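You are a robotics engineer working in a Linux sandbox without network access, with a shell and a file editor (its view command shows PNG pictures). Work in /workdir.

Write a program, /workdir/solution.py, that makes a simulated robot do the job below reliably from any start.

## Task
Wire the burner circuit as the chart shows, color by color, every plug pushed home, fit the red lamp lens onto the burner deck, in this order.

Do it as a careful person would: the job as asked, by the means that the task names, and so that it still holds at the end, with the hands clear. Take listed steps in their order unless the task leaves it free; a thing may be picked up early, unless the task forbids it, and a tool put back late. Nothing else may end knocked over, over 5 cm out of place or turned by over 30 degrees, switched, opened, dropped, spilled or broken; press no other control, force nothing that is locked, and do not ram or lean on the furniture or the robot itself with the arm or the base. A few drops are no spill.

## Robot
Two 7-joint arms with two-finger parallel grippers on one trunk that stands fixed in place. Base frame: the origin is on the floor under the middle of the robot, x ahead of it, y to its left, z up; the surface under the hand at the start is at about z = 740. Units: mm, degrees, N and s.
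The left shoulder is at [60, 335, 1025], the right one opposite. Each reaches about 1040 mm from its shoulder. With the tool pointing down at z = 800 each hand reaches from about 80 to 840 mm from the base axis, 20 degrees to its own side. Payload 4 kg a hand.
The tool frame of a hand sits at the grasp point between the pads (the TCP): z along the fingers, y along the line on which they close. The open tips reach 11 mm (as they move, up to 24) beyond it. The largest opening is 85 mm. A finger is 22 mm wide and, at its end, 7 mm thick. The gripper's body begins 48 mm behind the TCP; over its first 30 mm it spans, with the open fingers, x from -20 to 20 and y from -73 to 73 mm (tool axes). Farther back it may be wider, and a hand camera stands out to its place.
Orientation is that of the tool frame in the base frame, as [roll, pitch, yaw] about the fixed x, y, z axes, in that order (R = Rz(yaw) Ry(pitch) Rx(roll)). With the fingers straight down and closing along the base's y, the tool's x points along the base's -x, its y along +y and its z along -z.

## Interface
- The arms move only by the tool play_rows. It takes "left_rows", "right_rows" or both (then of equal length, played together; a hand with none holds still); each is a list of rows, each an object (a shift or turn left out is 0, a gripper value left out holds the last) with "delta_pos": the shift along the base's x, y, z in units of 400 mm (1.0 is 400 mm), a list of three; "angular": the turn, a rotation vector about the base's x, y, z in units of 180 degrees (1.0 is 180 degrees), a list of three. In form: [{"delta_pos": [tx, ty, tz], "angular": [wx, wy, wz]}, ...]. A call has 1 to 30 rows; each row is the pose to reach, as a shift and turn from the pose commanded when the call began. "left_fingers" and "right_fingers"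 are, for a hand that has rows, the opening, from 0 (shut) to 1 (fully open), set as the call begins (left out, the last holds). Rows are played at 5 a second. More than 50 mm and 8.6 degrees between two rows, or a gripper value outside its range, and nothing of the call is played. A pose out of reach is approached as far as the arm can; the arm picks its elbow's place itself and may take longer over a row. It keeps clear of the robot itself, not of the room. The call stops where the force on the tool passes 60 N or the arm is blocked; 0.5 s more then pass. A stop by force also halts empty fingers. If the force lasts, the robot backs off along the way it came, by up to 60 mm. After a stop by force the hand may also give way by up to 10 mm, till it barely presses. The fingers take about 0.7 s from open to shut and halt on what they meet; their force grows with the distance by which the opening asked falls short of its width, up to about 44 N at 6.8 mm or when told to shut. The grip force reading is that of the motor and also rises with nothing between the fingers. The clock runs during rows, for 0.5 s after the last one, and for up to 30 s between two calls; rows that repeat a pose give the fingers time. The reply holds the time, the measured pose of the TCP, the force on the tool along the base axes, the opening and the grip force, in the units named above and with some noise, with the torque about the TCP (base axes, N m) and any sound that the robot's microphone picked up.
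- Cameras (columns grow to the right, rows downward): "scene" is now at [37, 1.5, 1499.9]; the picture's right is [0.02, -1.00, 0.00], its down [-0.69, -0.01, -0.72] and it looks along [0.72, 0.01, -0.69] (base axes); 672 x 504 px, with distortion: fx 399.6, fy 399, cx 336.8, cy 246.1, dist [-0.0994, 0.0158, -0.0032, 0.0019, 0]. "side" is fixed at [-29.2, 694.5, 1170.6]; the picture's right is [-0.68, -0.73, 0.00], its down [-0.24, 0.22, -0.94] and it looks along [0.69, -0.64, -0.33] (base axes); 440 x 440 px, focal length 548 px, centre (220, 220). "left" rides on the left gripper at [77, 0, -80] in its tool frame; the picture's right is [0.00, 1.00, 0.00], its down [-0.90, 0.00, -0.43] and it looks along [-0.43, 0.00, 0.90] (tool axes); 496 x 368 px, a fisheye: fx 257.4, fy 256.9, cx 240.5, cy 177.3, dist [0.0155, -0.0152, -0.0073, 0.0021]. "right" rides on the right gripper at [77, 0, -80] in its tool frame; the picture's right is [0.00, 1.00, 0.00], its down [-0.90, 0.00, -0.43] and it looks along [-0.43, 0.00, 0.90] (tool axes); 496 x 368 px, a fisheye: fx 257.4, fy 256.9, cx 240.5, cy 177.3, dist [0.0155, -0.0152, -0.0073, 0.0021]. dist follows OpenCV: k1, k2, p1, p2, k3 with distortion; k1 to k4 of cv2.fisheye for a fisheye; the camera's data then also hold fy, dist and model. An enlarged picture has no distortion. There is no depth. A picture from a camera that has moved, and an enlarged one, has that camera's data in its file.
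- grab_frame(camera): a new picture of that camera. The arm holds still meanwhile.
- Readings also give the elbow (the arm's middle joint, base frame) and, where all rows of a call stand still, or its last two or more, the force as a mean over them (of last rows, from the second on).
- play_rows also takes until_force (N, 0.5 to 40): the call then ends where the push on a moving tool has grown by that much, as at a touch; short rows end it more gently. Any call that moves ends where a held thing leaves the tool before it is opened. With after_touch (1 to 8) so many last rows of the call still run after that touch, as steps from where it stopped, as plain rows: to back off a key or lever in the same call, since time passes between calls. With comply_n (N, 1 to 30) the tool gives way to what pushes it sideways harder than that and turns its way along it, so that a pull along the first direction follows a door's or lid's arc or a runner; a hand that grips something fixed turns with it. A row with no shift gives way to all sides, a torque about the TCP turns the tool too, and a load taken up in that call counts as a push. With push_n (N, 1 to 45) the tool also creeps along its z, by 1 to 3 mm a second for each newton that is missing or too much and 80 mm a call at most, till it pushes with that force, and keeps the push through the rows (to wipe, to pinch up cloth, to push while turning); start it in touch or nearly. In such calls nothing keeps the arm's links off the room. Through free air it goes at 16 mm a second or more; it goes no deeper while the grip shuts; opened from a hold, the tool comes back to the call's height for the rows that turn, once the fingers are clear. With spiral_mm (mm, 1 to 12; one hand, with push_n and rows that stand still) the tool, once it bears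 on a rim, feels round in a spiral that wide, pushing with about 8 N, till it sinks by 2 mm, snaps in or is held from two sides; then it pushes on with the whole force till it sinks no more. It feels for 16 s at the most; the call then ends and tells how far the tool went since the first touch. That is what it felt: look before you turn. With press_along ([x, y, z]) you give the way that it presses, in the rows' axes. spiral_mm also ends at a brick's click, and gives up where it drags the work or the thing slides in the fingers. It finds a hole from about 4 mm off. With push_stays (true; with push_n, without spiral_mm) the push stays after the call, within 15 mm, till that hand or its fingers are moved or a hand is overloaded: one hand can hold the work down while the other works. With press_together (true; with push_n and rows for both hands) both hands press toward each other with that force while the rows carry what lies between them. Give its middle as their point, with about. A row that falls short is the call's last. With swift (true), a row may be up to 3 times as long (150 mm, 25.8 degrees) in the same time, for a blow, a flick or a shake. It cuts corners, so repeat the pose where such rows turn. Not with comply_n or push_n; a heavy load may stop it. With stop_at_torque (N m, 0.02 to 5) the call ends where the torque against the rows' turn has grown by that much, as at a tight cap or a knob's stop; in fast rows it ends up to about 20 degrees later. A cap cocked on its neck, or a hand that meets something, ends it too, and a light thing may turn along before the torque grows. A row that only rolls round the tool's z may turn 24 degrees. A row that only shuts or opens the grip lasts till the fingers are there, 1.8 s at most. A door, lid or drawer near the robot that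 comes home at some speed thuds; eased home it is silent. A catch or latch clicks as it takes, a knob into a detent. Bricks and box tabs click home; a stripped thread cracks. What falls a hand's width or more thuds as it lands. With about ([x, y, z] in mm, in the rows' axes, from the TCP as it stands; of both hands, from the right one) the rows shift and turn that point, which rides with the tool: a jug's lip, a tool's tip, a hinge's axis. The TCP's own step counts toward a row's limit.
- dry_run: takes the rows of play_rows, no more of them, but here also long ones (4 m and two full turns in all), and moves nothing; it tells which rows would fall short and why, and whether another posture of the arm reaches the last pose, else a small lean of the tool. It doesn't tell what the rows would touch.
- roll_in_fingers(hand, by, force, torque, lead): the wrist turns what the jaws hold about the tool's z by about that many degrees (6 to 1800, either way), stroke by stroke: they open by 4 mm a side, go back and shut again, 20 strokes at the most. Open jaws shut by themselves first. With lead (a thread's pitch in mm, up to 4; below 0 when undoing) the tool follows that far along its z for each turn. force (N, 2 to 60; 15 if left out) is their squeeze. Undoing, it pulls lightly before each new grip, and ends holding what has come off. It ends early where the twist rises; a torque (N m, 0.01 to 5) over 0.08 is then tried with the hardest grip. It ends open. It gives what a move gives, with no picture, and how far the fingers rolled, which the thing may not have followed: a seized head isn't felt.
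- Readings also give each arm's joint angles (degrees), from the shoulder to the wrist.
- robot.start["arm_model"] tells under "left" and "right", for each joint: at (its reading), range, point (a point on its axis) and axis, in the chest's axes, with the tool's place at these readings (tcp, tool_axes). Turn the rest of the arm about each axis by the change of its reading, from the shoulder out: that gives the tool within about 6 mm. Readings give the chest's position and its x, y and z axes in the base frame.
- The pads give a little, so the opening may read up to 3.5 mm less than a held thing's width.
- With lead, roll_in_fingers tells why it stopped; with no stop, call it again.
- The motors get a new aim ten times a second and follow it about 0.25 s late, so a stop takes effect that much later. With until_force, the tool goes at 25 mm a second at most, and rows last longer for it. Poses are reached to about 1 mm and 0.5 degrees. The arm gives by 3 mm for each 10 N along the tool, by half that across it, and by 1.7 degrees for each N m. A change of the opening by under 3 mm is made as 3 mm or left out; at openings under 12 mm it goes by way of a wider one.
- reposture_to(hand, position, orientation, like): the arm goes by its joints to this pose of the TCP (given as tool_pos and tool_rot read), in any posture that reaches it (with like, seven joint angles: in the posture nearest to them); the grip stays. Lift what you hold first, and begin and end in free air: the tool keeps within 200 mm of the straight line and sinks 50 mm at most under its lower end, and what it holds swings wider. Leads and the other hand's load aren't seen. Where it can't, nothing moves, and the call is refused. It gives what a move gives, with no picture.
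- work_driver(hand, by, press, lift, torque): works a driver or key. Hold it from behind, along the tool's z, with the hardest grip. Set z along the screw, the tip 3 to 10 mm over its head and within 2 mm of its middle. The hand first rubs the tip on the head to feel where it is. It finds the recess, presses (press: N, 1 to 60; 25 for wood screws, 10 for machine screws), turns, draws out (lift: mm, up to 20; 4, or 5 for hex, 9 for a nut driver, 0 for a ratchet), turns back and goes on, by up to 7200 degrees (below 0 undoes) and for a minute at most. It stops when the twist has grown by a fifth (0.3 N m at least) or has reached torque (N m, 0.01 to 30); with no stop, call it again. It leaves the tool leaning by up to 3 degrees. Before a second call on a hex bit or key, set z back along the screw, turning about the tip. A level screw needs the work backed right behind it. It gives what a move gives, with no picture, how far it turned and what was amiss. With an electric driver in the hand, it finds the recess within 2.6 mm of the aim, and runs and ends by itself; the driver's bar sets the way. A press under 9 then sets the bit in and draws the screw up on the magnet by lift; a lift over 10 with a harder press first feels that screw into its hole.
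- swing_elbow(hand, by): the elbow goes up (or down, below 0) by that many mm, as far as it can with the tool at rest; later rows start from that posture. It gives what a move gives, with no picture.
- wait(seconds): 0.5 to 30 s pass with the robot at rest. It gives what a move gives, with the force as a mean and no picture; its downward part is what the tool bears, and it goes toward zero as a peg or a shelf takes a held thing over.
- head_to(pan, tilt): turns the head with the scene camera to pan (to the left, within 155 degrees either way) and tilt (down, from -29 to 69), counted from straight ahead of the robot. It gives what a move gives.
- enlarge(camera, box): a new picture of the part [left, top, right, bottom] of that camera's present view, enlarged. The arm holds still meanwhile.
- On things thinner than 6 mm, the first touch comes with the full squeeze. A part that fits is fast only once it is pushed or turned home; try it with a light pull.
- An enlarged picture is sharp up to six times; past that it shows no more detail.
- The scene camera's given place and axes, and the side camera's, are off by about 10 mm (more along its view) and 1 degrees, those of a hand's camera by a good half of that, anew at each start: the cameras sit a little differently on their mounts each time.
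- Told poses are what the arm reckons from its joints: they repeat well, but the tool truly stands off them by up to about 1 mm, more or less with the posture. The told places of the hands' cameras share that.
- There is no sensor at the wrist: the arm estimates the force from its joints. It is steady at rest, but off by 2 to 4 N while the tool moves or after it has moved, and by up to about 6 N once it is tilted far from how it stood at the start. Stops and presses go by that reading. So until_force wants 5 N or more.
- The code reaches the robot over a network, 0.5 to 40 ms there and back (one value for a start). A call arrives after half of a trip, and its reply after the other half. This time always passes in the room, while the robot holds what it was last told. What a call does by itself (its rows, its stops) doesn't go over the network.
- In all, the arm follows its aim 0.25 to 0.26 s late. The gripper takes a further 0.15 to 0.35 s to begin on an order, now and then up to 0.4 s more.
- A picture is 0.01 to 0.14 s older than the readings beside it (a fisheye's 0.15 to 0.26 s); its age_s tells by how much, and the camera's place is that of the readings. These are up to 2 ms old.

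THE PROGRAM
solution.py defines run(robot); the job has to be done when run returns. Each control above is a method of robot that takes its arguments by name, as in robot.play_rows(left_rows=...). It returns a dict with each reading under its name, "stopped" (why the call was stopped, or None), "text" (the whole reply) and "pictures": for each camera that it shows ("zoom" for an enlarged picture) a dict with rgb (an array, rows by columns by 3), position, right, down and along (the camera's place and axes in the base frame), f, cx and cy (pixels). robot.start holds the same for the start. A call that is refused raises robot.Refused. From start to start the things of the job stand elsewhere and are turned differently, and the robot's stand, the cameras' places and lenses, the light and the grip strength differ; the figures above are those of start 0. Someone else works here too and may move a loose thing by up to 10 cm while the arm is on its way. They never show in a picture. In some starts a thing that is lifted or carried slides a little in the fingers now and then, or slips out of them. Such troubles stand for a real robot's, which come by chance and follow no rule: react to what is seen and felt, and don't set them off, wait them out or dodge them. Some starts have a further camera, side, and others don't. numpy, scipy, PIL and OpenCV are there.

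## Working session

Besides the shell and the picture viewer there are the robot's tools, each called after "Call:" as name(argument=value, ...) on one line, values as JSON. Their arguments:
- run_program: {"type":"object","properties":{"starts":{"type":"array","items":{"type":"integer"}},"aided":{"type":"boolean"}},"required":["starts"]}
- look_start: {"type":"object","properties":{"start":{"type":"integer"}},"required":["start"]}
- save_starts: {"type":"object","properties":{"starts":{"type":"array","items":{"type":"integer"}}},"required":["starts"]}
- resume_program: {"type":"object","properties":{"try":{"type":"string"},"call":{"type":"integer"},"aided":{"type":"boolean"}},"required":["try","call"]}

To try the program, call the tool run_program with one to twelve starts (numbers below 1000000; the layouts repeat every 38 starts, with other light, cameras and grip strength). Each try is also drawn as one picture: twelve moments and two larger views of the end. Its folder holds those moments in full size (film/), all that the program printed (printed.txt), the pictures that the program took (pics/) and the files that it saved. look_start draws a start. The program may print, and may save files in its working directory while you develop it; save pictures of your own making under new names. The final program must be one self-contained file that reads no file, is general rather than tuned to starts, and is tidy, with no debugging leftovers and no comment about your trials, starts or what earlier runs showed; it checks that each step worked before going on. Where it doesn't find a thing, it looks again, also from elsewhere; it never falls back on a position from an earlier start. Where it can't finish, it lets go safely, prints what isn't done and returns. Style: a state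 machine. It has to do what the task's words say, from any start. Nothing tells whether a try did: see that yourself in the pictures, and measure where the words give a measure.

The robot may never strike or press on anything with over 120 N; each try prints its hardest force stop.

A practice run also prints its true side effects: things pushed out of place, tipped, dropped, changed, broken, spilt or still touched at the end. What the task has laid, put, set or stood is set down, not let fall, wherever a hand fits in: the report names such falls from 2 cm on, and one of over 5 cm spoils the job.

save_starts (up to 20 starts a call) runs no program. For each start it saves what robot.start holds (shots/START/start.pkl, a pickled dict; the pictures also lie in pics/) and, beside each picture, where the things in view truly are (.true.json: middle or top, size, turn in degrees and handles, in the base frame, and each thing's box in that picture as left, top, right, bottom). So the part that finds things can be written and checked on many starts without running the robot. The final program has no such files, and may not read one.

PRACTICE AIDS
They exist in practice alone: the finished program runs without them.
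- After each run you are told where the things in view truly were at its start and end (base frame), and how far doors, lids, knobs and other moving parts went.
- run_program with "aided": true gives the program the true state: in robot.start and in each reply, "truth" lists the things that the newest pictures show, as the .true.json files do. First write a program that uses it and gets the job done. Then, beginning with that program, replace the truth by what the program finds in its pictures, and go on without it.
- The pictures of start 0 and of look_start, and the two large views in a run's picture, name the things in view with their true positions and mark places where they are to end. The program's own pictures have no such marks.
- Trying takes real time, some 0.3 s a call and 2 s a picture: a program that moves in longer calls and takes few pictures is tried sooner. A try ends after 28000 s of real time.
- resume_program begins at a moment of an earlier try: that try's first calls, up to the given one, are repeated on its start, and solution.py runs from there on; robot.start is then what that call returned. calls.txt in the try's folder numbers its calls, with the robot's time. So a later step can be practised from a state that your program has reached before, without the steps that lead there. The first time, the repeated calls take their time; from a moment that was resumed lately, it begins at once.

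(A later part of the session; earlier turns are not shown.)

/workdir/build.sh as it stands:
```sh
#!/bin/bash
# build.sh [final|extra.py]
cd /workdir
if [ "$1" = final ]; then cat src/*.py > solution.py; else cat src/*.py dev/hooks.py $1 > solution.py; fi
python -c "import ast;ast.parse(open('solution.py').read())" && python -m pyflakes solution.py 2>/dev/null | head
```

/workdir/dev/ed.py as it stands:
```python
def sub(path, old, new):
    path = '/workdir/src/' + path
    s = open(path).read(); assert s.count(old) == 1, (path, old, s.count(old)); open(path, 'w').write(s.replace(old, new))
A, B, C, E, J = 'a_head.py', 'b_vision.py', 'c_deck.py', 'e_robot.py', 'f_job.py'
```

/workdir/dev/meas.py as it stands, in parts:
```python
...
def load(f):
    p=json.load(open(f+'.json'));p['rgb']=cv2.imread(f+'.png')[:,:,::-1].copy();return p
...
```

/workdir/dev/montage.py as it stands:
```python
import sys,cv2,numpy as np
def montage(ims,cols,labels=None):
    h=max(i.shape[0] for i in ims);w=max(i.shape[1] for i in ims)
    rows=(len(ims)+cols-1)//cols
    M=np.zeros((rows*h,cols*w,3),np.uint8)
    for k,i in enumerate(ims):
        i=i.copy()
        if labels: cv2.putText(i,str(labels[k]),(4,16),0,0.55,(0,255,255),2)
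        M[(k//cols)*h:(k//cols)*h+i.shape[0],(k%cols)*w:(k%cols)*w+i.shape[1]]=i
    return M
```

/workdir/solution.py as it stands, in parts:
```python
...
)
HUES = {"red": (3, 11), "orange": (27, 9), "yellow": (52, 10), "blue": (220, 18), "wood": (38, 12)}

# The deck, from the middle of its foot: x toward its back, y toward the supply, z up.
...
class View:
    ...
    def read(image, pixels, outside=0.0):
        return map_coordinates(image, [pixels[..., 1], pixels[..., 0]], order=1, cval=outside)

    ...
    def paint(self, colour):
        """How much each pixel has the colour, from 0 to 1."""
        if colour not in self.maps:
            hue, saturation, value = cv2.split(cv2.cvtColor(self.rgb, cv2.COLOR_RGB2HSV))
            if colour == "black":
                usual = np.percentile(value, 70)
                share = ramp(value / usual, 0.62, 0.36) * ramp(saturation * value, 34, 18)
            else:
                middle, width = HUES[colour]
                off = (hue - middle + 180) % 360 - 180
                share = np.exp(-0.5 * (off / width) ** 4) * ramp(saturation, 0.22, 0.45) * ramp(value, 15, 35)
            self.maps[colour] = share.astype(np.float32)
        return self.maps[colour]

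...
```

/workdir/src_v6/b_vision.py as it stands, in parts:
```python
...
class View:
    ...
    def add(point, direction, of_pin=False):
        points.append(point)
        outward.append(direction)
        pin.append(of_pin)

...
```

View /workdir/view/a.png

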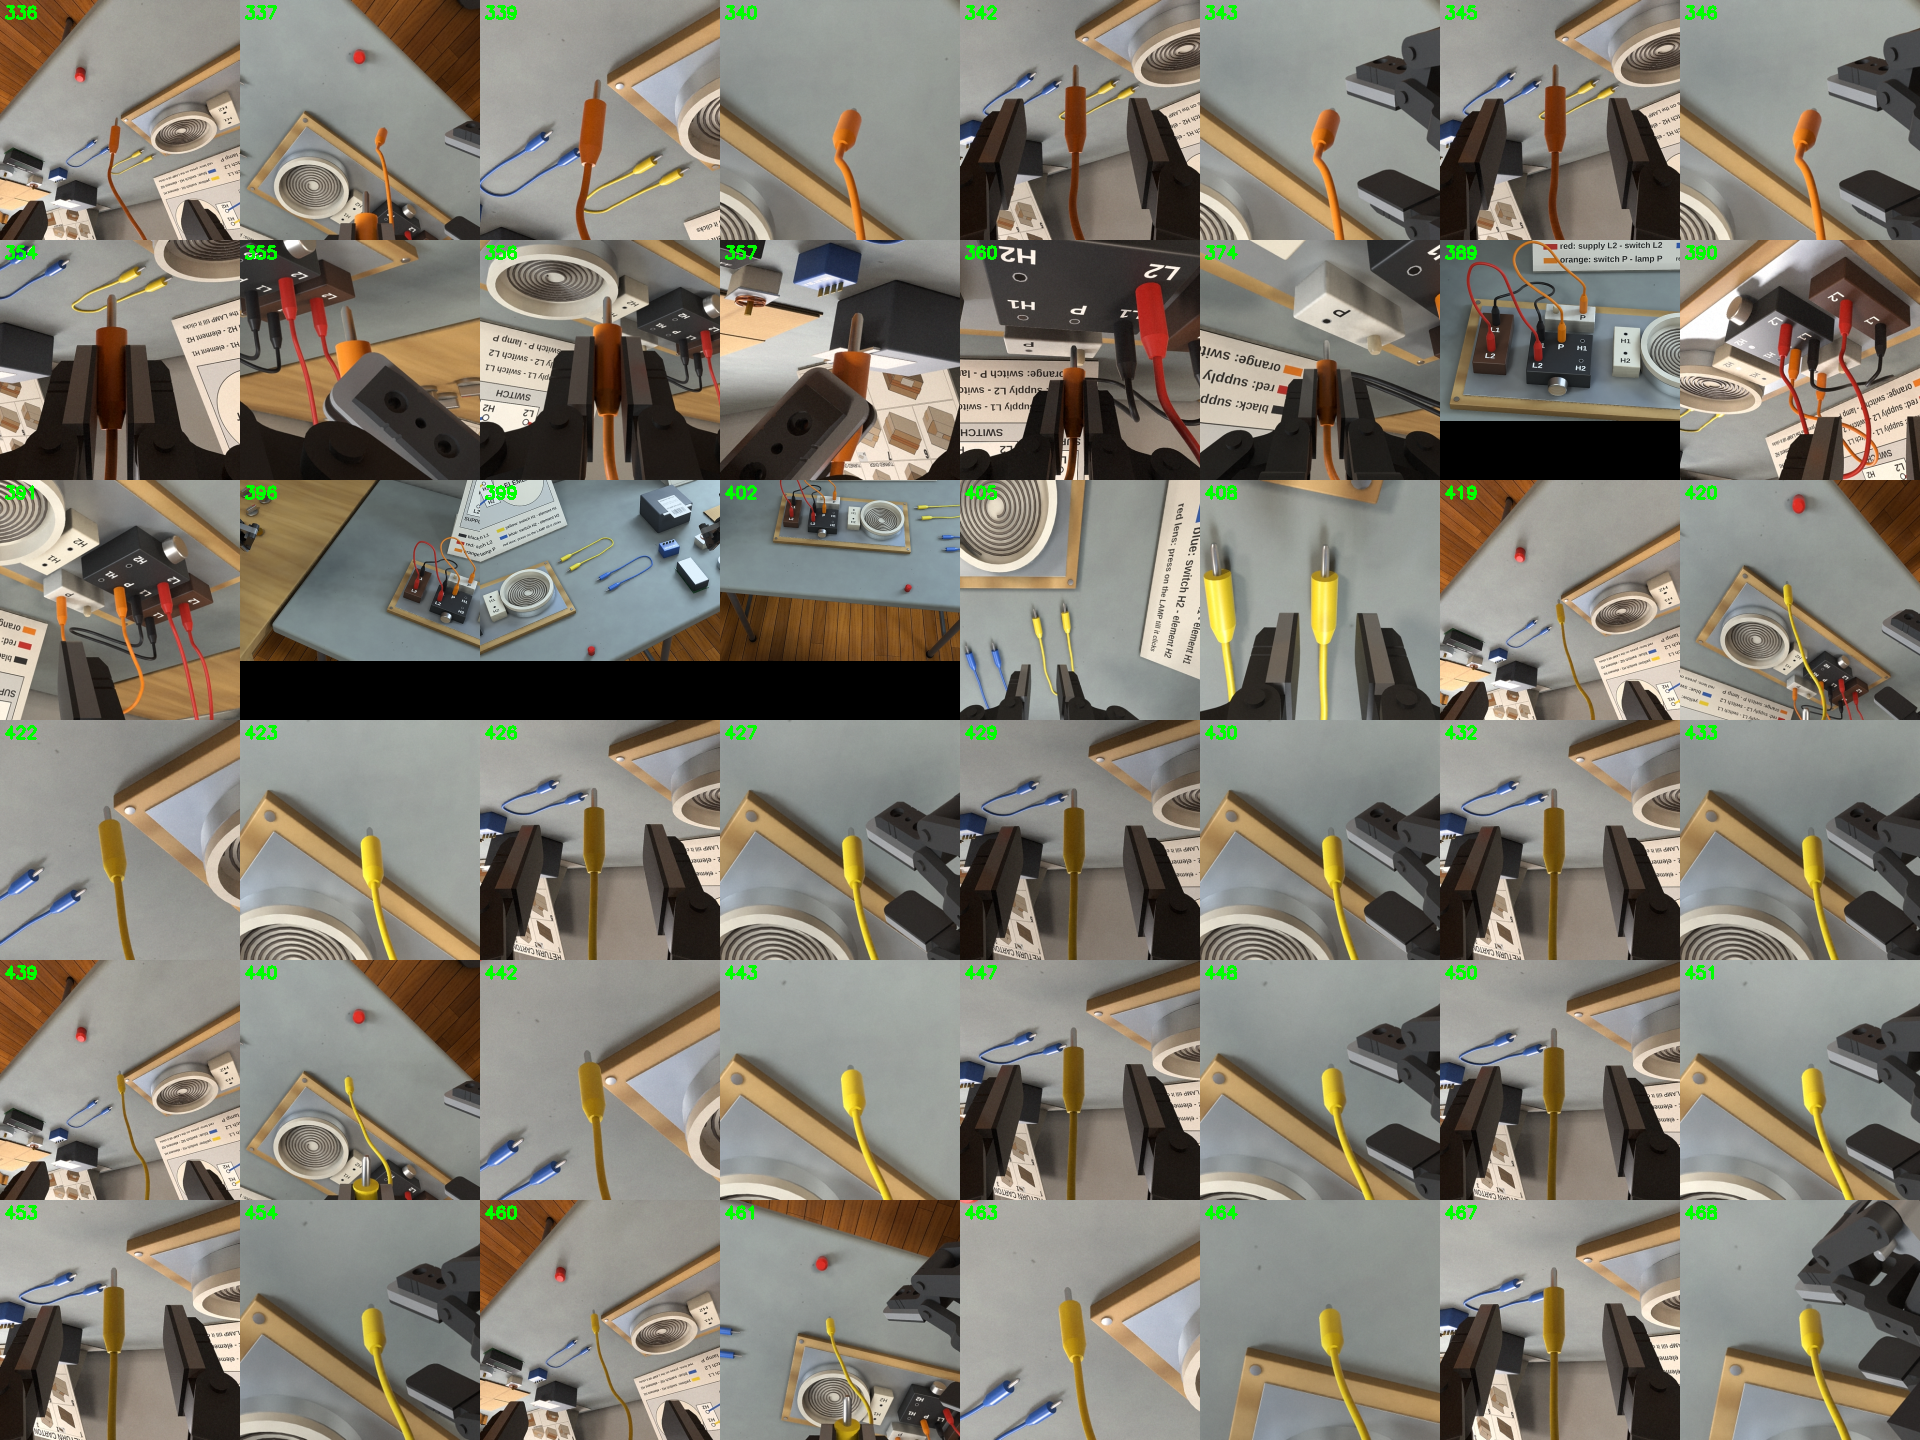

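```bash
cd /workdir && ls runs/037_start19000/pics/426* && cat runs/037_start19000/pics/426_zoom.json | head -40; ls dev; python - <<'EOF'
import cv2, numpy as np, sys
sys.path.insert(0,'/workdir')
for n,(x,y) in {426:(594-480,840-720),447:(1074-960,1080-960),467:(1554-1440,1320-1200),427:(852-720,855-720),422:(112,845-720),408:(1323-1200,600-480)}.items():
    im=cv2.imread(f'runs/037_start19000/pics/{n}_zoom.png'); s=im.shape[0]/240
    hsv=cv2.cvtColor(cv2.GaussianBlur(im[...,::-1].astype(np.float32),(0,0),0.8),cv2.COLOR_RGB2HSV)
    p=hsv[int((y-15)*s):int((y+15)*s),int((x-4)*s):int((x+4)*s)].reshape(-1,3)
    print(n,im.shape,np.percentile(p,[10,50,90],axis=0).round(2).T.tolist())
EOF
```

```text
runs/037_start19000/pics/426_zoom.json
runs/037_start19000/pics/426_zoom.png
{"position": [389.7, -59.0, 882.3], "right": [0.64, 0.7622, -0.0977], "down": [0.3901, -0.2127, 0.8959], "along": [0.662, -0.6115, -0.4335], "f": 580.3, "cx": 247.8, "cy": 128.1, "age_s": 0.21}b1.py
b2.py
ba0.pkl
ba0.py
base.py
c1.py
cal.py
cal2.py
cal3.py
chart.py
col.py
cramp.py
ed.py
ends.py
fake.py
fitl.py
fk.sh
hooks.py
insp.py
k2.py
k3.py
k4.py
k5.py
k6.py
k7.py
kin.py
last.py
lay.py
lg.sh
lib.py
m2.py
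meas.py
mkfault.py
montage.py
p1.py
p2.py
p3.py
pushes.py
sum.sh
sv.py
t2.py
t3.py
t4.py
t5.py
t6.py
u1.py
unm.py
unm2.py
v9.py
x_behind.py
x_fault.py
x_lens2.py
x_side.py
zs.py
426 (496, 496, 3) [[38.31, 39.03, 40.05], [0.84, 0.89, 0.92], [100.67, 105.05, 110.37]]
447 (496, 496, 3) [[38.23, 39.42, 40.43], [0.83, 0.87, 0.9], [94.18, 101.02, 107.96]]
467 (496, 496, 3) [[38.62, 40.37, 42.34], [0.82, 0.88, 0.91], [106.08, 114.34, 135.31]]
427 (496, 496, 3) [[45.77, 49.24, 51.37], [0.79, 0.81, 0.83], [160.74, 204.2, 233.76]]
422 (496, 496, 3) [[40.02, 40.63, 41.28], [0.81, 0.85, 0.89], [133.62, 138.03, 143.3]]
408 (496, 496, 3) [[53.83, 54.89, 56.41], [0.49, 0.59, 0.67], [253.85, 254.71, 254.99]]
```

```bash
cd /workdir && ls runs | cut -c1-3 | sort | uniq -c | tr '\n' ' '; du -sh runs; df -h . | tail -1; cat dev/col.py | head -40; cat dev/lib.py | head -60
```

```text
      1 003       1 004       1 005       1 006       1 007       1 008       1 009       1 010       1 011       1 012       1 013       1 014       1 015       1 016       1 017       1 018       4 019       1 020       5 021       1 022       4 023       1 024       4 025       1 026       1 027       2 028       8 029       4 030       3 031       1 032       4 033       8 034      10 035       4 036      12 037 13G	runs
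/dev/vda        252G   15G   68G  18% /
import sys,pickle,json,colorsys; sys.path.insert(0,'dev')
import numpy as np,cv2
from montage import montage
out={}
for s in range(38):
    st=pickle.load(open(f'shots/{s}/start.pkl','rb'))
    for cam,p in st['pictures'].items():
        T=json.load(open(f'shots/{s}/pics/000_{cam}.true.json'))['things']
        for t in T:
            if 'box' in t and ('plug' in t['name'] or 'lens' in t['name']):
                l,u,r,b=t['box'];P=p['rgb'][u:b+1,l:r+1].reshape(-1,3).astype(float)
                if len(P)<60: continue
                c=t['name'].split()[0]+('L' if 'lens' in t['name'] else '')
                if c=='black': k=np.argsort(P.sum(1))[:len(P)//7];bg=np.median(P[np.argsort(-P.sum(1))[:len(P)//3]],0)
                else: k=np.argsort(-(P.max(1)-P.min(1)))[:len(P)//7];bg=np.median(P[np.argsort(P.max(1)-P.min(1))[:len(P)//4]],0)
                out.setdefault(c,[]).append((*colorsys.rgb_to_hsv(*np.median(P[k],0)),*colorsys.rgb_to_hsv(*bg)))
np.set_printoptions(suppress=True,precision=2,linewidth=150)
for c,v in out.items():
    v=np.array(v);v[:,0]=(v[:,0]*360+60)%360-60;v[:,3]*=360
    print(c,len(v));print(np.percentile(v,[1,10,50,90,99],axis=0))
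ims=[]
for s in range(0,38,2):
    st=pickle.load(open(f'shots/{s}/start.pkl','rb'));ims.append(st['pictures']['left' if s%4 else 'right']['rgb'][::,::,::-1])
cv2.imwrite('view/a.png',cv2.resize(montage(ims,5),None,fx=.7,fy=.7,interpolation=cv2.INTER_AREA))
print({k:(v if k!='rgb' else 0) for k,v in st['pictures']['left'].items()})
import sys,glob,pickle,time,json
sys.path.insert(0,'/workdir/dev')
from montage import montage
for f in sorted(glob.glob('/workdir/src/*.py')): exec(compile(open(f).read(),f,'exec'))
np.set_printoptions(suppress=True,precision=2,linewidth=170)
def draw(view,plugs,size=400,crop=None):
    I=np.clip(view.rgb[:,:,::-1],0,255).astype(np.uint8).copy()
    o=np.zeros(2);k=size/max(I.shape)
    if crop is not None and plugs:
        c=view.project(plugs[0].at(-8));r=crop*view.scale(plugs[0].face);o=c-r;k=size/(2*r)
    I=cv2.warpAffine(I,np.array([[k,0,-o[0]*k],[0,k,-o[1]*k]]),(size,size),flags=cv2.INTER_CUBIC)
    for p in plugs:
        P=(lens_outline if getattr(p,'lens',0) else plug_outline)(p,view.camera().origin)[0]
        for u,h in zip((view.project(P)-o)*k,view.hidden(P)):
            if abs(u).max()<5000: cv2.circle(I,(int(u[0]*8),int(u[1]*8)),8,(255,0,255) if h else (0,255,0),-1,cv2.LINE_AA,3)
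    return I
def rundir(r):
    ds=sorted(glob.glob('/workdir/runs/*'))
    return ds[-1] if r=='-' else [d for d in ds if d.split('/')[-1].startswith(str(r))][0]
def loadv(r,n):
    d=pickle.load(open(rundir(r)+'/v/%04d.pkl'%n,'rb'))
    v=View(d['name'],d['picture'],d['mount'],[(Frame(a,b),o) for a,b,o in d['hands']]);v.d=d;v.n=n;v.truth=d['truth']
    v.deck=d['deck'] and Frame(*d['deck']);return v
def fits(r):
    out={}
    try:
      with open(rundir(r)+'/fits.pkl','rb') as f:
        while True:
            ns,ps,*l=pickle.load(f); P=[Part(*p) for p in ps]
            for p in P: p.lens=l and l[0]
            for n in ns: out[n]=P
    except (EOFError,FileNotFoundError): return out
```

```bash
cd /workdir && python - <<'EOF'
import json,glob,os
for f in sorted(glob.glob('runs/037_start19000/pics/*zoom.json'))[18:50]:
    j=json.load(open(f)); print(os.path.basename(f)[:3], j['f'], j['cx'], j['cy'], j['position'], j['along'], j.get('age_s'))
EOF
```

```text
074 380.1 247.8 335.8 [333.2, 14.8, 1008.2] [0.6691, 0.5573, -0.4917] 0.202
075 524.7 249.3 460.6 [345.9, 247.0, 1130.5] [0.6317, -0.5278, -0.5677] 0.193
077 1011.0 323.2 505.0 [333.3, 14.7, 1008.1] [0.6692, 0.5571, -0.4918] 0.214
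078 1287.0 284.9 803.0 [345.9, 247.0, 1130.5] [0.6318, -0.5277, -0.5677] 0.205
082 571.8 252.3 116.7 [380.6, 29.8, 896.3] [0.6289, 0.5522, -0.5472] 0.218
083 1287.0 284.9 803.0 [345.9, 247.1, 1130.5] [0.6319, -0.5277, -0.5677] 0.209
085 568.8 247.8 117.5 [380.7, 29.8, 896.5] [0.6292, 0.5521, -0.547] 0.213
086 1287.0 287.8 803.0 [345.9, 247.1, 1130.5] [0.6319, -0.5276, -0.5677] 0.204
098 380.1 247.8 334.9 [334.1, -23.8, 1008.4] [0.6676, -0.5589, -0.4919] 0.206
099 601.3 249.1 390.7 [362.5, -241.7, 1163.4] [0.468, 0.3927, -0.7918] 0.232
101 983.6 204.5 465.4 [334.1, -23.8, 1008.4] [0.6674, -0.559, -0.4922] 0.21
102 1488.1 198.5 538.0 [362.5, -241.6, 1163.4] [0.4681, 0.3926, -0.7917] 0.212
106 581.0 250.7 108.4 [373.4, -44.5, 922.0] [0.6072, -0.5003, -0.6173] 0.193
107 1472.4 199.0 532.3 [362.6, -241.6, 1163.4] [0.468, 0.3927, -0.7917] 0.209
109 584.4 258.1 105.9 [373.5, -44.4, 921.9] [0.6071, -0.5001, -0.6175] 0.208
110 1488.1 204.5 538.0 [362.5, -241.6, 1163.4] [0.468, 0.3927, -0.7917] 0.234
118 753.2 251.2 113.5 [383.4, -16.7, 938.2] [0.7114, -0.5943, -0.3752] 0.207
119 1153.7 -243.5 -34.4 [387.6, -269.4, 950.3] [0.675, 0.5667, -0.4724] 0.233
120 741.8 247.8 116.7 [387.6, -269.4, 950.3] [0.6749, 0.5667, -0.4725] 0.204
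121 1190.1 746.8 8.5 [383.4, -16.6, 938.2] [0.7114, -0.5943, -0.3752] 0.204
125 519.4 249.1 214.8 [571.8, 216.6, 842.7] [0.7643, -0.5288, -0.3692] 0.191
140 516.7 250.4 216.1 [556.9, 5.6, 860.1] [0.6765, 0.5647, -0.4726] 0.201
157 1951.0 369.7 171.5 [33.5, 6.8, 1494.8] [0.6778, 0.0516, -0.7334] 0.117
158 811.1 419.7 245.1 [433.6, 345.7, 991.2] [0.6681, -0.5565, -0.4939] 0.207
159 836.8 43.2 235.5 [434.5, -254.7, 989.9] [0.6689, 0.5608, -0.488] 0.233
164 1044.8 318.5 226.8 [24.3, 39.0, 1494.1] [0.6065, 0.2943, -0.7387] 0.112
167 1037.2 430.7 199.8 [23.0, -44.7, 1496.2] [0.602, -0.3404, -0.7223] 0.116
170 890.7 294.6 241.5 [19.7, 6.7, 1478.1] [0.5183, 0.0462, -0.854] 0.13
173 355.7 249.0 332.7 [640.2, 147.1, 983.9] [0.0006, 0.4278, -0.9039] 0.188
176 765.5 253.0 179.5 [686.8, 143.8, 874.9] [-0.018, 0.4272, -0.904] 0.209
188 380.1 250.3 335.9 [333.9, 14.1, 1008.4] [0.6639, 0.5635, -0.4917] 0.202
189 521.6 247.8 459.4 [345.8, 247.0, 1130.3] [0.6326, -0.5293, -0.5654] 0.193
```

```bash
cd /workdir && cat > dev/hues.py <<'EOF'
import json,glob,os,cv2,numpy as np,pickle
out=[]
for d in sorted(glob.glob('runs/*_start*')):
    if int(os.path.basename(d)[:3])<19: continue
    fs=sorted(glob.glob(d+'/pics/*zoom.json')); js=[json.load(open(f)) for f in fs]
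    for i,(f,j) in enumerate(zip(fs,js)):
        kinds=[]
        if 545<j['f']<615 and abs(j['cx']-250)<15 and j['cy']<150 and -0.8<j['along'][2]<-0.25 and j['age_s']>0.145:
            kinds=[('pre',f),('top',fs[i+1])] if i+1<len(fs) else []
        if 740<j['f']<790 and abs(j['cx']-250)<15 and j['along'][2]<-0.8 and 150<j['cy']<210: kinds=[('pick',f)]
        if 720<j['f']<770 and abs(j['cx']-250)<15 and j['along'][2]>-0.6 and j['cy']<140: kinds=[('held',f)]
        for k,g in kinds:
            im=cv2.imread(g.replace('.json','.png'))[...,::-1].astype(np.float32)
            h,w=im.shape[:2]
            cy=h//2 if k!='held' else h//2-50
            p=im[cy-15:cy+15,w//2-8:w//2+8].reshape(-1,3)
            out.append((os.path.basename(d),os.path.basename(g)[:3],k,np.median(p,0),np.median(im.reshape(-1,3)[::37],0)))
pickle.dump(out,open('dev/hues.pkl','wb')); print(len(out))
EOF
python dev/hues.py && python - <<'EOF'
import pickle,numpy as np,cv2
out=pickle.load(open('/workdir/dev/hues.pkl','rb'))
W=np.full((900,1600,3),255,np.uint8)
for n,k in enumerate(('pre','top','pick','held')):
  for row,ch in enumerate((2,1)):
    ox,oy=n*400,row*450
    for hh in range(-20,81,10):
        x=ox+int((hh+20)*3.8)+10; cv2.line(W,(x,oy+20),(x,oy+420),(220,220,220)); cv2.putText(W,str(hh),(x-8,oy+438),0,0.4,(0,0,0))
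    cv2.putText(W,k+(' value' if ch==2 else ' sat'),(ox+10,oy+14),0,0.5,(0,0,0))
    for d,i,kk,c,bg in out:
        if kk!=k: continue
        hsv=cv2.cvtColor(c[None,None].astype(np.float32),cv2.COLOR_RGB2HSV)[0,0]
        h=(hsv[0]+60)%360-60
        if -20<h<80 and hsv[1]*hsv[2]>20:
            cv2.circle(W,(ox+int((h+20)*3.8)+10,oy+420-int(hsv[ch]*(400/255 if ch==2 else 400))),2,[int(v) for v in c[::-1]],-1)
cv2.imwrite('/workdir/view/a.png',W)
EOF
```

```text
3417
```

View /workdir/view/a.png

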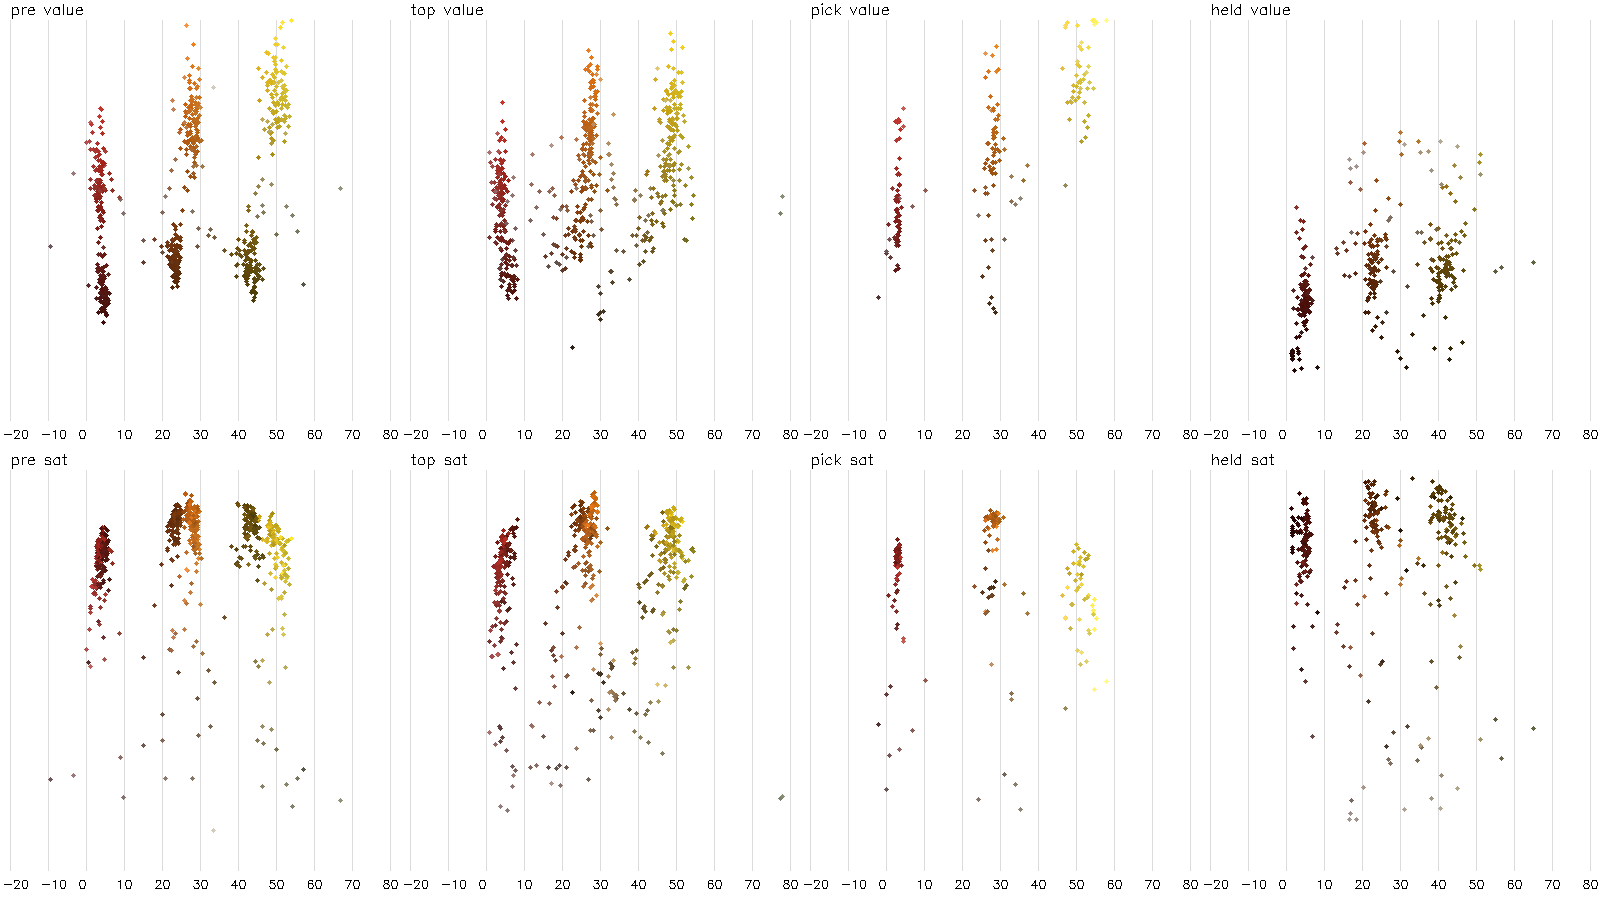

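```bash
cd /workdir && cat > dev/hues2.py <<'EOF'
import pickle,numpy as np,cv2,glob,sys
out=pickle.load(open('/workdir/dev/hues.pkl','rb'))
def ramp(v,a,b): return np.clip((v-a)/(b-a),0,1)
def paint(rgb,colour,new):
    h,s,v=cv2.split(cv2.cvtColor(rgb,cv2.COLOR_RGB2HSV))
    m,w={"orange": (27, 9), "yellow": (52, 10)}[colour]
    if new: m=m*(1-0.17*ramp(s,0.62,0.78)*ramp(v,185,125))
    off=(h-m+180)%360-180
    return np.exp(-0.5*(off/w)**4)*ramp(s,0.22,0.45)*ramp(v,15,35)
for colour,lo,hi in (('yellow',35,60),('orange',14,34)):
    rec=[]
    for d,i,k,c,bg in out:
        hsv=cv2.cvtColor(c[None,None].astype(np.float32),cv2.COLOR_RGB2HSV)[0,0]
        if lo<hsv[0]<hi and hsv[1]>0.6:
            f=f'runs/{d}/pics/{i}_zoom.png'
            im=cv2.GaussianBlur(cv2.imread(f)[...,::-1].astype(np.float32),(0,0),0.8)
            a,b=paint(im,colour,0),paint(im,colour,1)
            h,w=a.shape; cy=h//2 if k!='held' else h//2-50
            P=(slice(cy-15,cy+15),slice(w//2-8,w//2+8))
            m=np.ones_like(a,bool); m[:,w//2-45:w//2+45]=0
            rec.append((k,f,a[P].mean(),b[P].mean(),a[m].mean(),b[m].mean()))
    for k in ('pre','top','pick','held'):
        r=np.array([x[2:] for x in rec if x[0]==k])
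        print(colour,k,len(r),'plug old',np.percentile(r[:,0],[0,2,10,50]).round(2),'new',np.percentile(r[:,1],[0,2,10,50]).round(2),'bg old',np.percentile(r[:,2],[50,90,100]).round(3),'new',np.percentile(r[:,3],[50,90,100]).round(3))
    if colour=='yellow':
        rec.sort(key=lambda x:x[4]-x[5]); ims=[]; seen=set()
        for x in rec:
            key=(x[0],x[1].split('/')[1])
            if key in seen: continue
            seen.add(key)
            im=cv2.imread(x[1]); rgb=cv2.GaussianBlur(im[...,::-1].astype(np.float32),(0,0),0.8)
            ims.append(np.hstack([cv2.resize(z,(200,200),interpolation=cv2.INTER_AREA) for z in (im,*[cv2.cvtColor((paint(rgb,colour,n)*255).astype(np.uint8),cv2.COLOR_GRAY2BGR) for n in (0,1)])]))
            if len(ims)==12: break
        cv2.imwrite('view/a.png',np.vstack([np.hstack(ims[i:i+3]) for i in range(0,12,3)]))
EOF
python dev/hues2.py
```

```text
yellow pre 197 plug old [0.11 0.31 0.6  0.85] new [0.12 0.66 0.83 1.  ] bg old [0.002 0.006 0.016] new [0.002 0.006 0.016]
yellow top 157 plug old [0.   0.3  0.59 0.94] new [0.   0.54 0.66 0.97] bg old [0.017 0.03  0.034] new [0.017 0.03  0.035]
yellow pick 44 plug old [0.   0.   0.76 0.99] new [0.   0.   0.76 0.99] bg old [0.045 0.054 0.065] new [0.044 0.054 0.065]
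yellow held 92 plug old [0.04 0.1  0.19 0.52] new [0.27 0.4  0.56 0.99] bg old [0.004 0.022 0.046] new [0.004 0.025 0.05 ][ WARN:0@29.714] global loadsave.cpp:275 findDecoder imread_('runs/033_start27/pics/104_zoom.png'): can't open/read file: check file path/integrity
Traceback (most recent call last):
  File "/workdir/dev/hues2.py", line 16, in <module>
    im=cv2.GaussianBlur(cv2.imread(f)[...,::-1].astype(np.float32),(0,0),0.8)
                        ~~~~~~~~~~~~~^^^^^^^^^^
TypeError: 'NoneType' object is not subscriptable
```

View /workdir/view/a.png

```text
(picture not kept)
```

```bash
cd /workdir && sed -i "s/os.path.basename(g)\[:3\]/os.path.basename(g).split('_')[0]/" dev/hues.py && python dev/hues.py && python dev/hues2.py
```

```text
3417
yellow pre 197 plug old [0.11 0.31 0.6  0.85] new [0.12 0.66 0.83 1.  ] bg old [0.002 0.006 0.016] new [0.002 0.006 0.016]
yellow top 157 plug old [0.   0.3  0.59 0.94] new [0.   0.54 0.66 0.97] bg old [0.017 0.03  0.034] new [0.017 0.03  0.035]
yellow pick 44 plug old [0.   0.   0.76 0.99] new [0.   0.   0.76 0.99] bg old [0.045 0.054 0.065] new [0.044 0.054 0.065]
yellow held 92 plug old [0.04 0.1  0.19 0.52] new [0.27 0.4  0.56 0.99] bg old [0.004 0.022 0.046] new [0.004 0.025 0.05 ]
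orange pre 222 plug old [0.47 0.65 0.83 0.99] new [0.53 0.65 0.84 1.  ] bg old [0.122 0.221 0.292] new [0.122 0.221 0.292]
orange top 179 plug old [0.32 0.64 0.76 0.99] new [0.32 0.66 0.77 1.  ] bg old [0.082 0.121 0.21 ] new [0.082 0.121 0.21 ]
orange pick 64 plug old [0.67 0.8  0.97 1.  ] new [0.66 0.79 0.97 1.  ] bg old [0.059 0.394 0.586] new [0.059 0.394 0.551]
orange held 97 plug old [0.01 0.11 0.53 0.95] new [0.01 0.11 0.57 1.  ] bg old [0.073 0.136 0.322] new [0.073 0.137 0.322]
```

```bash
cd /workdir && python - <<'EOF'
import pickle,numpy as np,cv2
np.set_printoptions(suppress=True,precision=2,linewidth=170)
out=pickle.load(open('/workdir/dev/hues.pkl','rb'))
H=np.array([cv2.cvtColor(c[None,None].astype(np.float32),cv2.COLOR_RGB2HSV)[0,0] for d,i,k,c,bg in out])
K=np.array([o[2] for o in out]); BG=np.array([o[4].max() for o in out])
for k in ('pre','top','pick','held'):
    for name,m in (('blue lit',(H[:,0]>190)&(H[:,0]<270)&(H[:,1]>0.25)&(H[:,2]>100)),('blue shade',(H[:,0]>190)&(H[:,0]<270)&(H[:,1]>0.25)&(H[:,2]<=100))):
        x=H[m&(K==k)]
        if len(x): print(k,name,len(x),np.percentile(x,[0,3,50,97,100],axis=0).T.tolist().__repr__()[:0],*[np.percentile(x[:,c],[0,3,50,97,100]) for c in range(3)])
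    m=(H[:,2]<70)&(H[:,1]*H[:,2]<25)&(K==k); x=H[m]
    print(k,'black',len(x),'chroma',np.percentile(x[:,1]*x[:,2],[0,50,90,97,100]),'v',np.percentile(x[:,2],[0,50,97,100]),'v/bg',np.percentile(x[:,2]/BG[m],[0,50,90,97,100]))
# odd yellow ones
for (d,i,k,c,bg),h in zip(out,H):
    if 33<h[0]<39.5 and h[1]>0.6: print(d,i,k,h)
EOF
```

```text
pre blue lit 104  [218.6  218.77 220.35 227.33 232.2 ] [0.26 0.38 0.68 0.73 0.74] [102.5  127.55 159.   191.64 201.  ]
pre blue shade 93  [220.59 221.22 223.33 226.04 226.67] [0.45 0.48 0.57 0.65 0.66] [43.   48.76 60.   83.32 93.  ]
pre black 212 chroma [ 0.   6.   9.5 11.  24. ] v [19.   31.25 59.   67.  ] v/bg [0.15 0.25 0.41 0.5  0.63]
top blue lit 130  [215.45 217.95 221.11 224.89 236.13] [0.27 0.35 0.65 0.73 0.74] [101.   103.   139.5  175.13 194.  ]
top blue shade 33  [221.05 221.17 223.16 227.72 228.33] [0.38 0.38 0.54 0.66 0.67] [70.   70.96 88.   98.06 99.5 ]
top black 167 chroma [ 0.5  7.  13.4 18.  21. ] v [19.   41.   64.03 67.5 ] v/bg [0.16 0.32 0.42 0.47 0.55]
pick blue lit 50  [218.18 218.37 220.58 223.56 227.42] [0.35 0.43 0.63 0.71 0.73] [150.5  152.47 187.5  225.86 242.  ]
pick black 67 chroma [0.   2.   5.   7.51 8.5 ] v [24.   35.   67.02 69.  ] v/bg [0.23 0.34 0.58 0.73 0.81]
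held blue lit 5  [217.14 217.49 220.   223.31 223.68] [0.61 0.61 0.62 0.65 0.66] [101.   101.18 104.   131.4  135.  ]
held blue shade 74  [214.74 219.69 224.48 231.39 244.  ] [0.28 0.39 0.55 0.69 0.74] [24.   31.   54.5  80.24 88.  ]
held black 129 chroma [ 0.   9.  21.6 24.  24.5] v [ 8.   27.   63.64 69.  ] v/bg [0.1  0.28 0.53 0.68 0.96]
023_start21 429 held [ 37.89   0.91 125.  ]
023_start9 503 held [ 38.02   0.87 116.  ]
028_start9 477 held [38.57  0.88 95.  ]
029_start20 451 held [38.22  0.94 78.  ]
029_start22 337 held [ 34.96   0.78 178.  ]
029_start24 444 held [39.07  0.93 46.  ]
029_start26 444 held [ 38.9    0.89 102.  ]
033_start27 543 pick [ 37.14   0.64 163.  ]
033_start27 758 pick [ 36.23   0.69 153.  ]
033_start30 530 held [ 36.46   0.69 114.  ]
034_start48 435 held [38.63  0.97 75.  ]
034_start54 220 pre [ 36.52   0.63 109.  ]
034_start54 439 held [ 37.94   0.67 116.5 ]
036_start2033 457 held [33.33  0.98 55.  ]
036_start64 443 held [38.12  0.88 97.  ]
036_start66 442 held [36.12  0.76 67.5 ]
037_start19000 447 pre [39.47  0.77 99.  ]
037_start19000 470 pre [ 38.37   0.81 106.  ]
037_start22801 445 held [34.51  0.77 99.5 ]
037_start34204 442 held [38.82  0.94 90.  ]
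```

```bash
cd /workdir && cp solution.py dev/solution_037.py && python - <<'EOF'
exec(open('/workdir/dev/ed.py').read())
sub(A, '''HUES = {"red": (3, 11), "orange": (27, 9), "yellow": (52, 10), "blue": (220, 18), "wood": (38, 12)}
''', '''# For each colour its hue in the light, its hue in the shade and how far a pixel may be off.
HUES = {"red": (3, 3, 11), "orange": (27, 25, 9), "yellow": (52, 43, 10), "blue": (220, 220, 18), "wood": (38, 38, 12)}
''')
sub(B, '''                middle, width = HUES[colour]
''', '''                lit, shaded, width = HUES[colour]
                middle = lit + (shaded - lit) * ramp(saturation, 0.62, 0.78) * ramp(value, 185, 125)
''')
EOF
./build.sh final && awk 'length>120' solution.py | wc -l && diff dev/solution_037.py solution.py
```

```text
0
39c39,40
< HUES = {"red": (3, 11), "orange": (27, 9), "yellow": (52, 10), "blue": (220, 18), "wood": (38, 12)}
---
> # For each colour its hue in the light, its hue in the shade and how far a pixel may be off.
> HUES = {"red": (3, 3, 11), "orange": (27, 25, 9), "yellow": (52, 43, 10), "blue": (220, 220, 18), "wood": (38, 38, 12)}
235c236,237
<                 middle, width = HUES[colour]
---
>                 lit, shaded, width = HUES[colour]
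>                 middle = lit + (shaded - lit) * ramp(saturation, 0.62, 0.78) * ramp(value, 185, 125)
```

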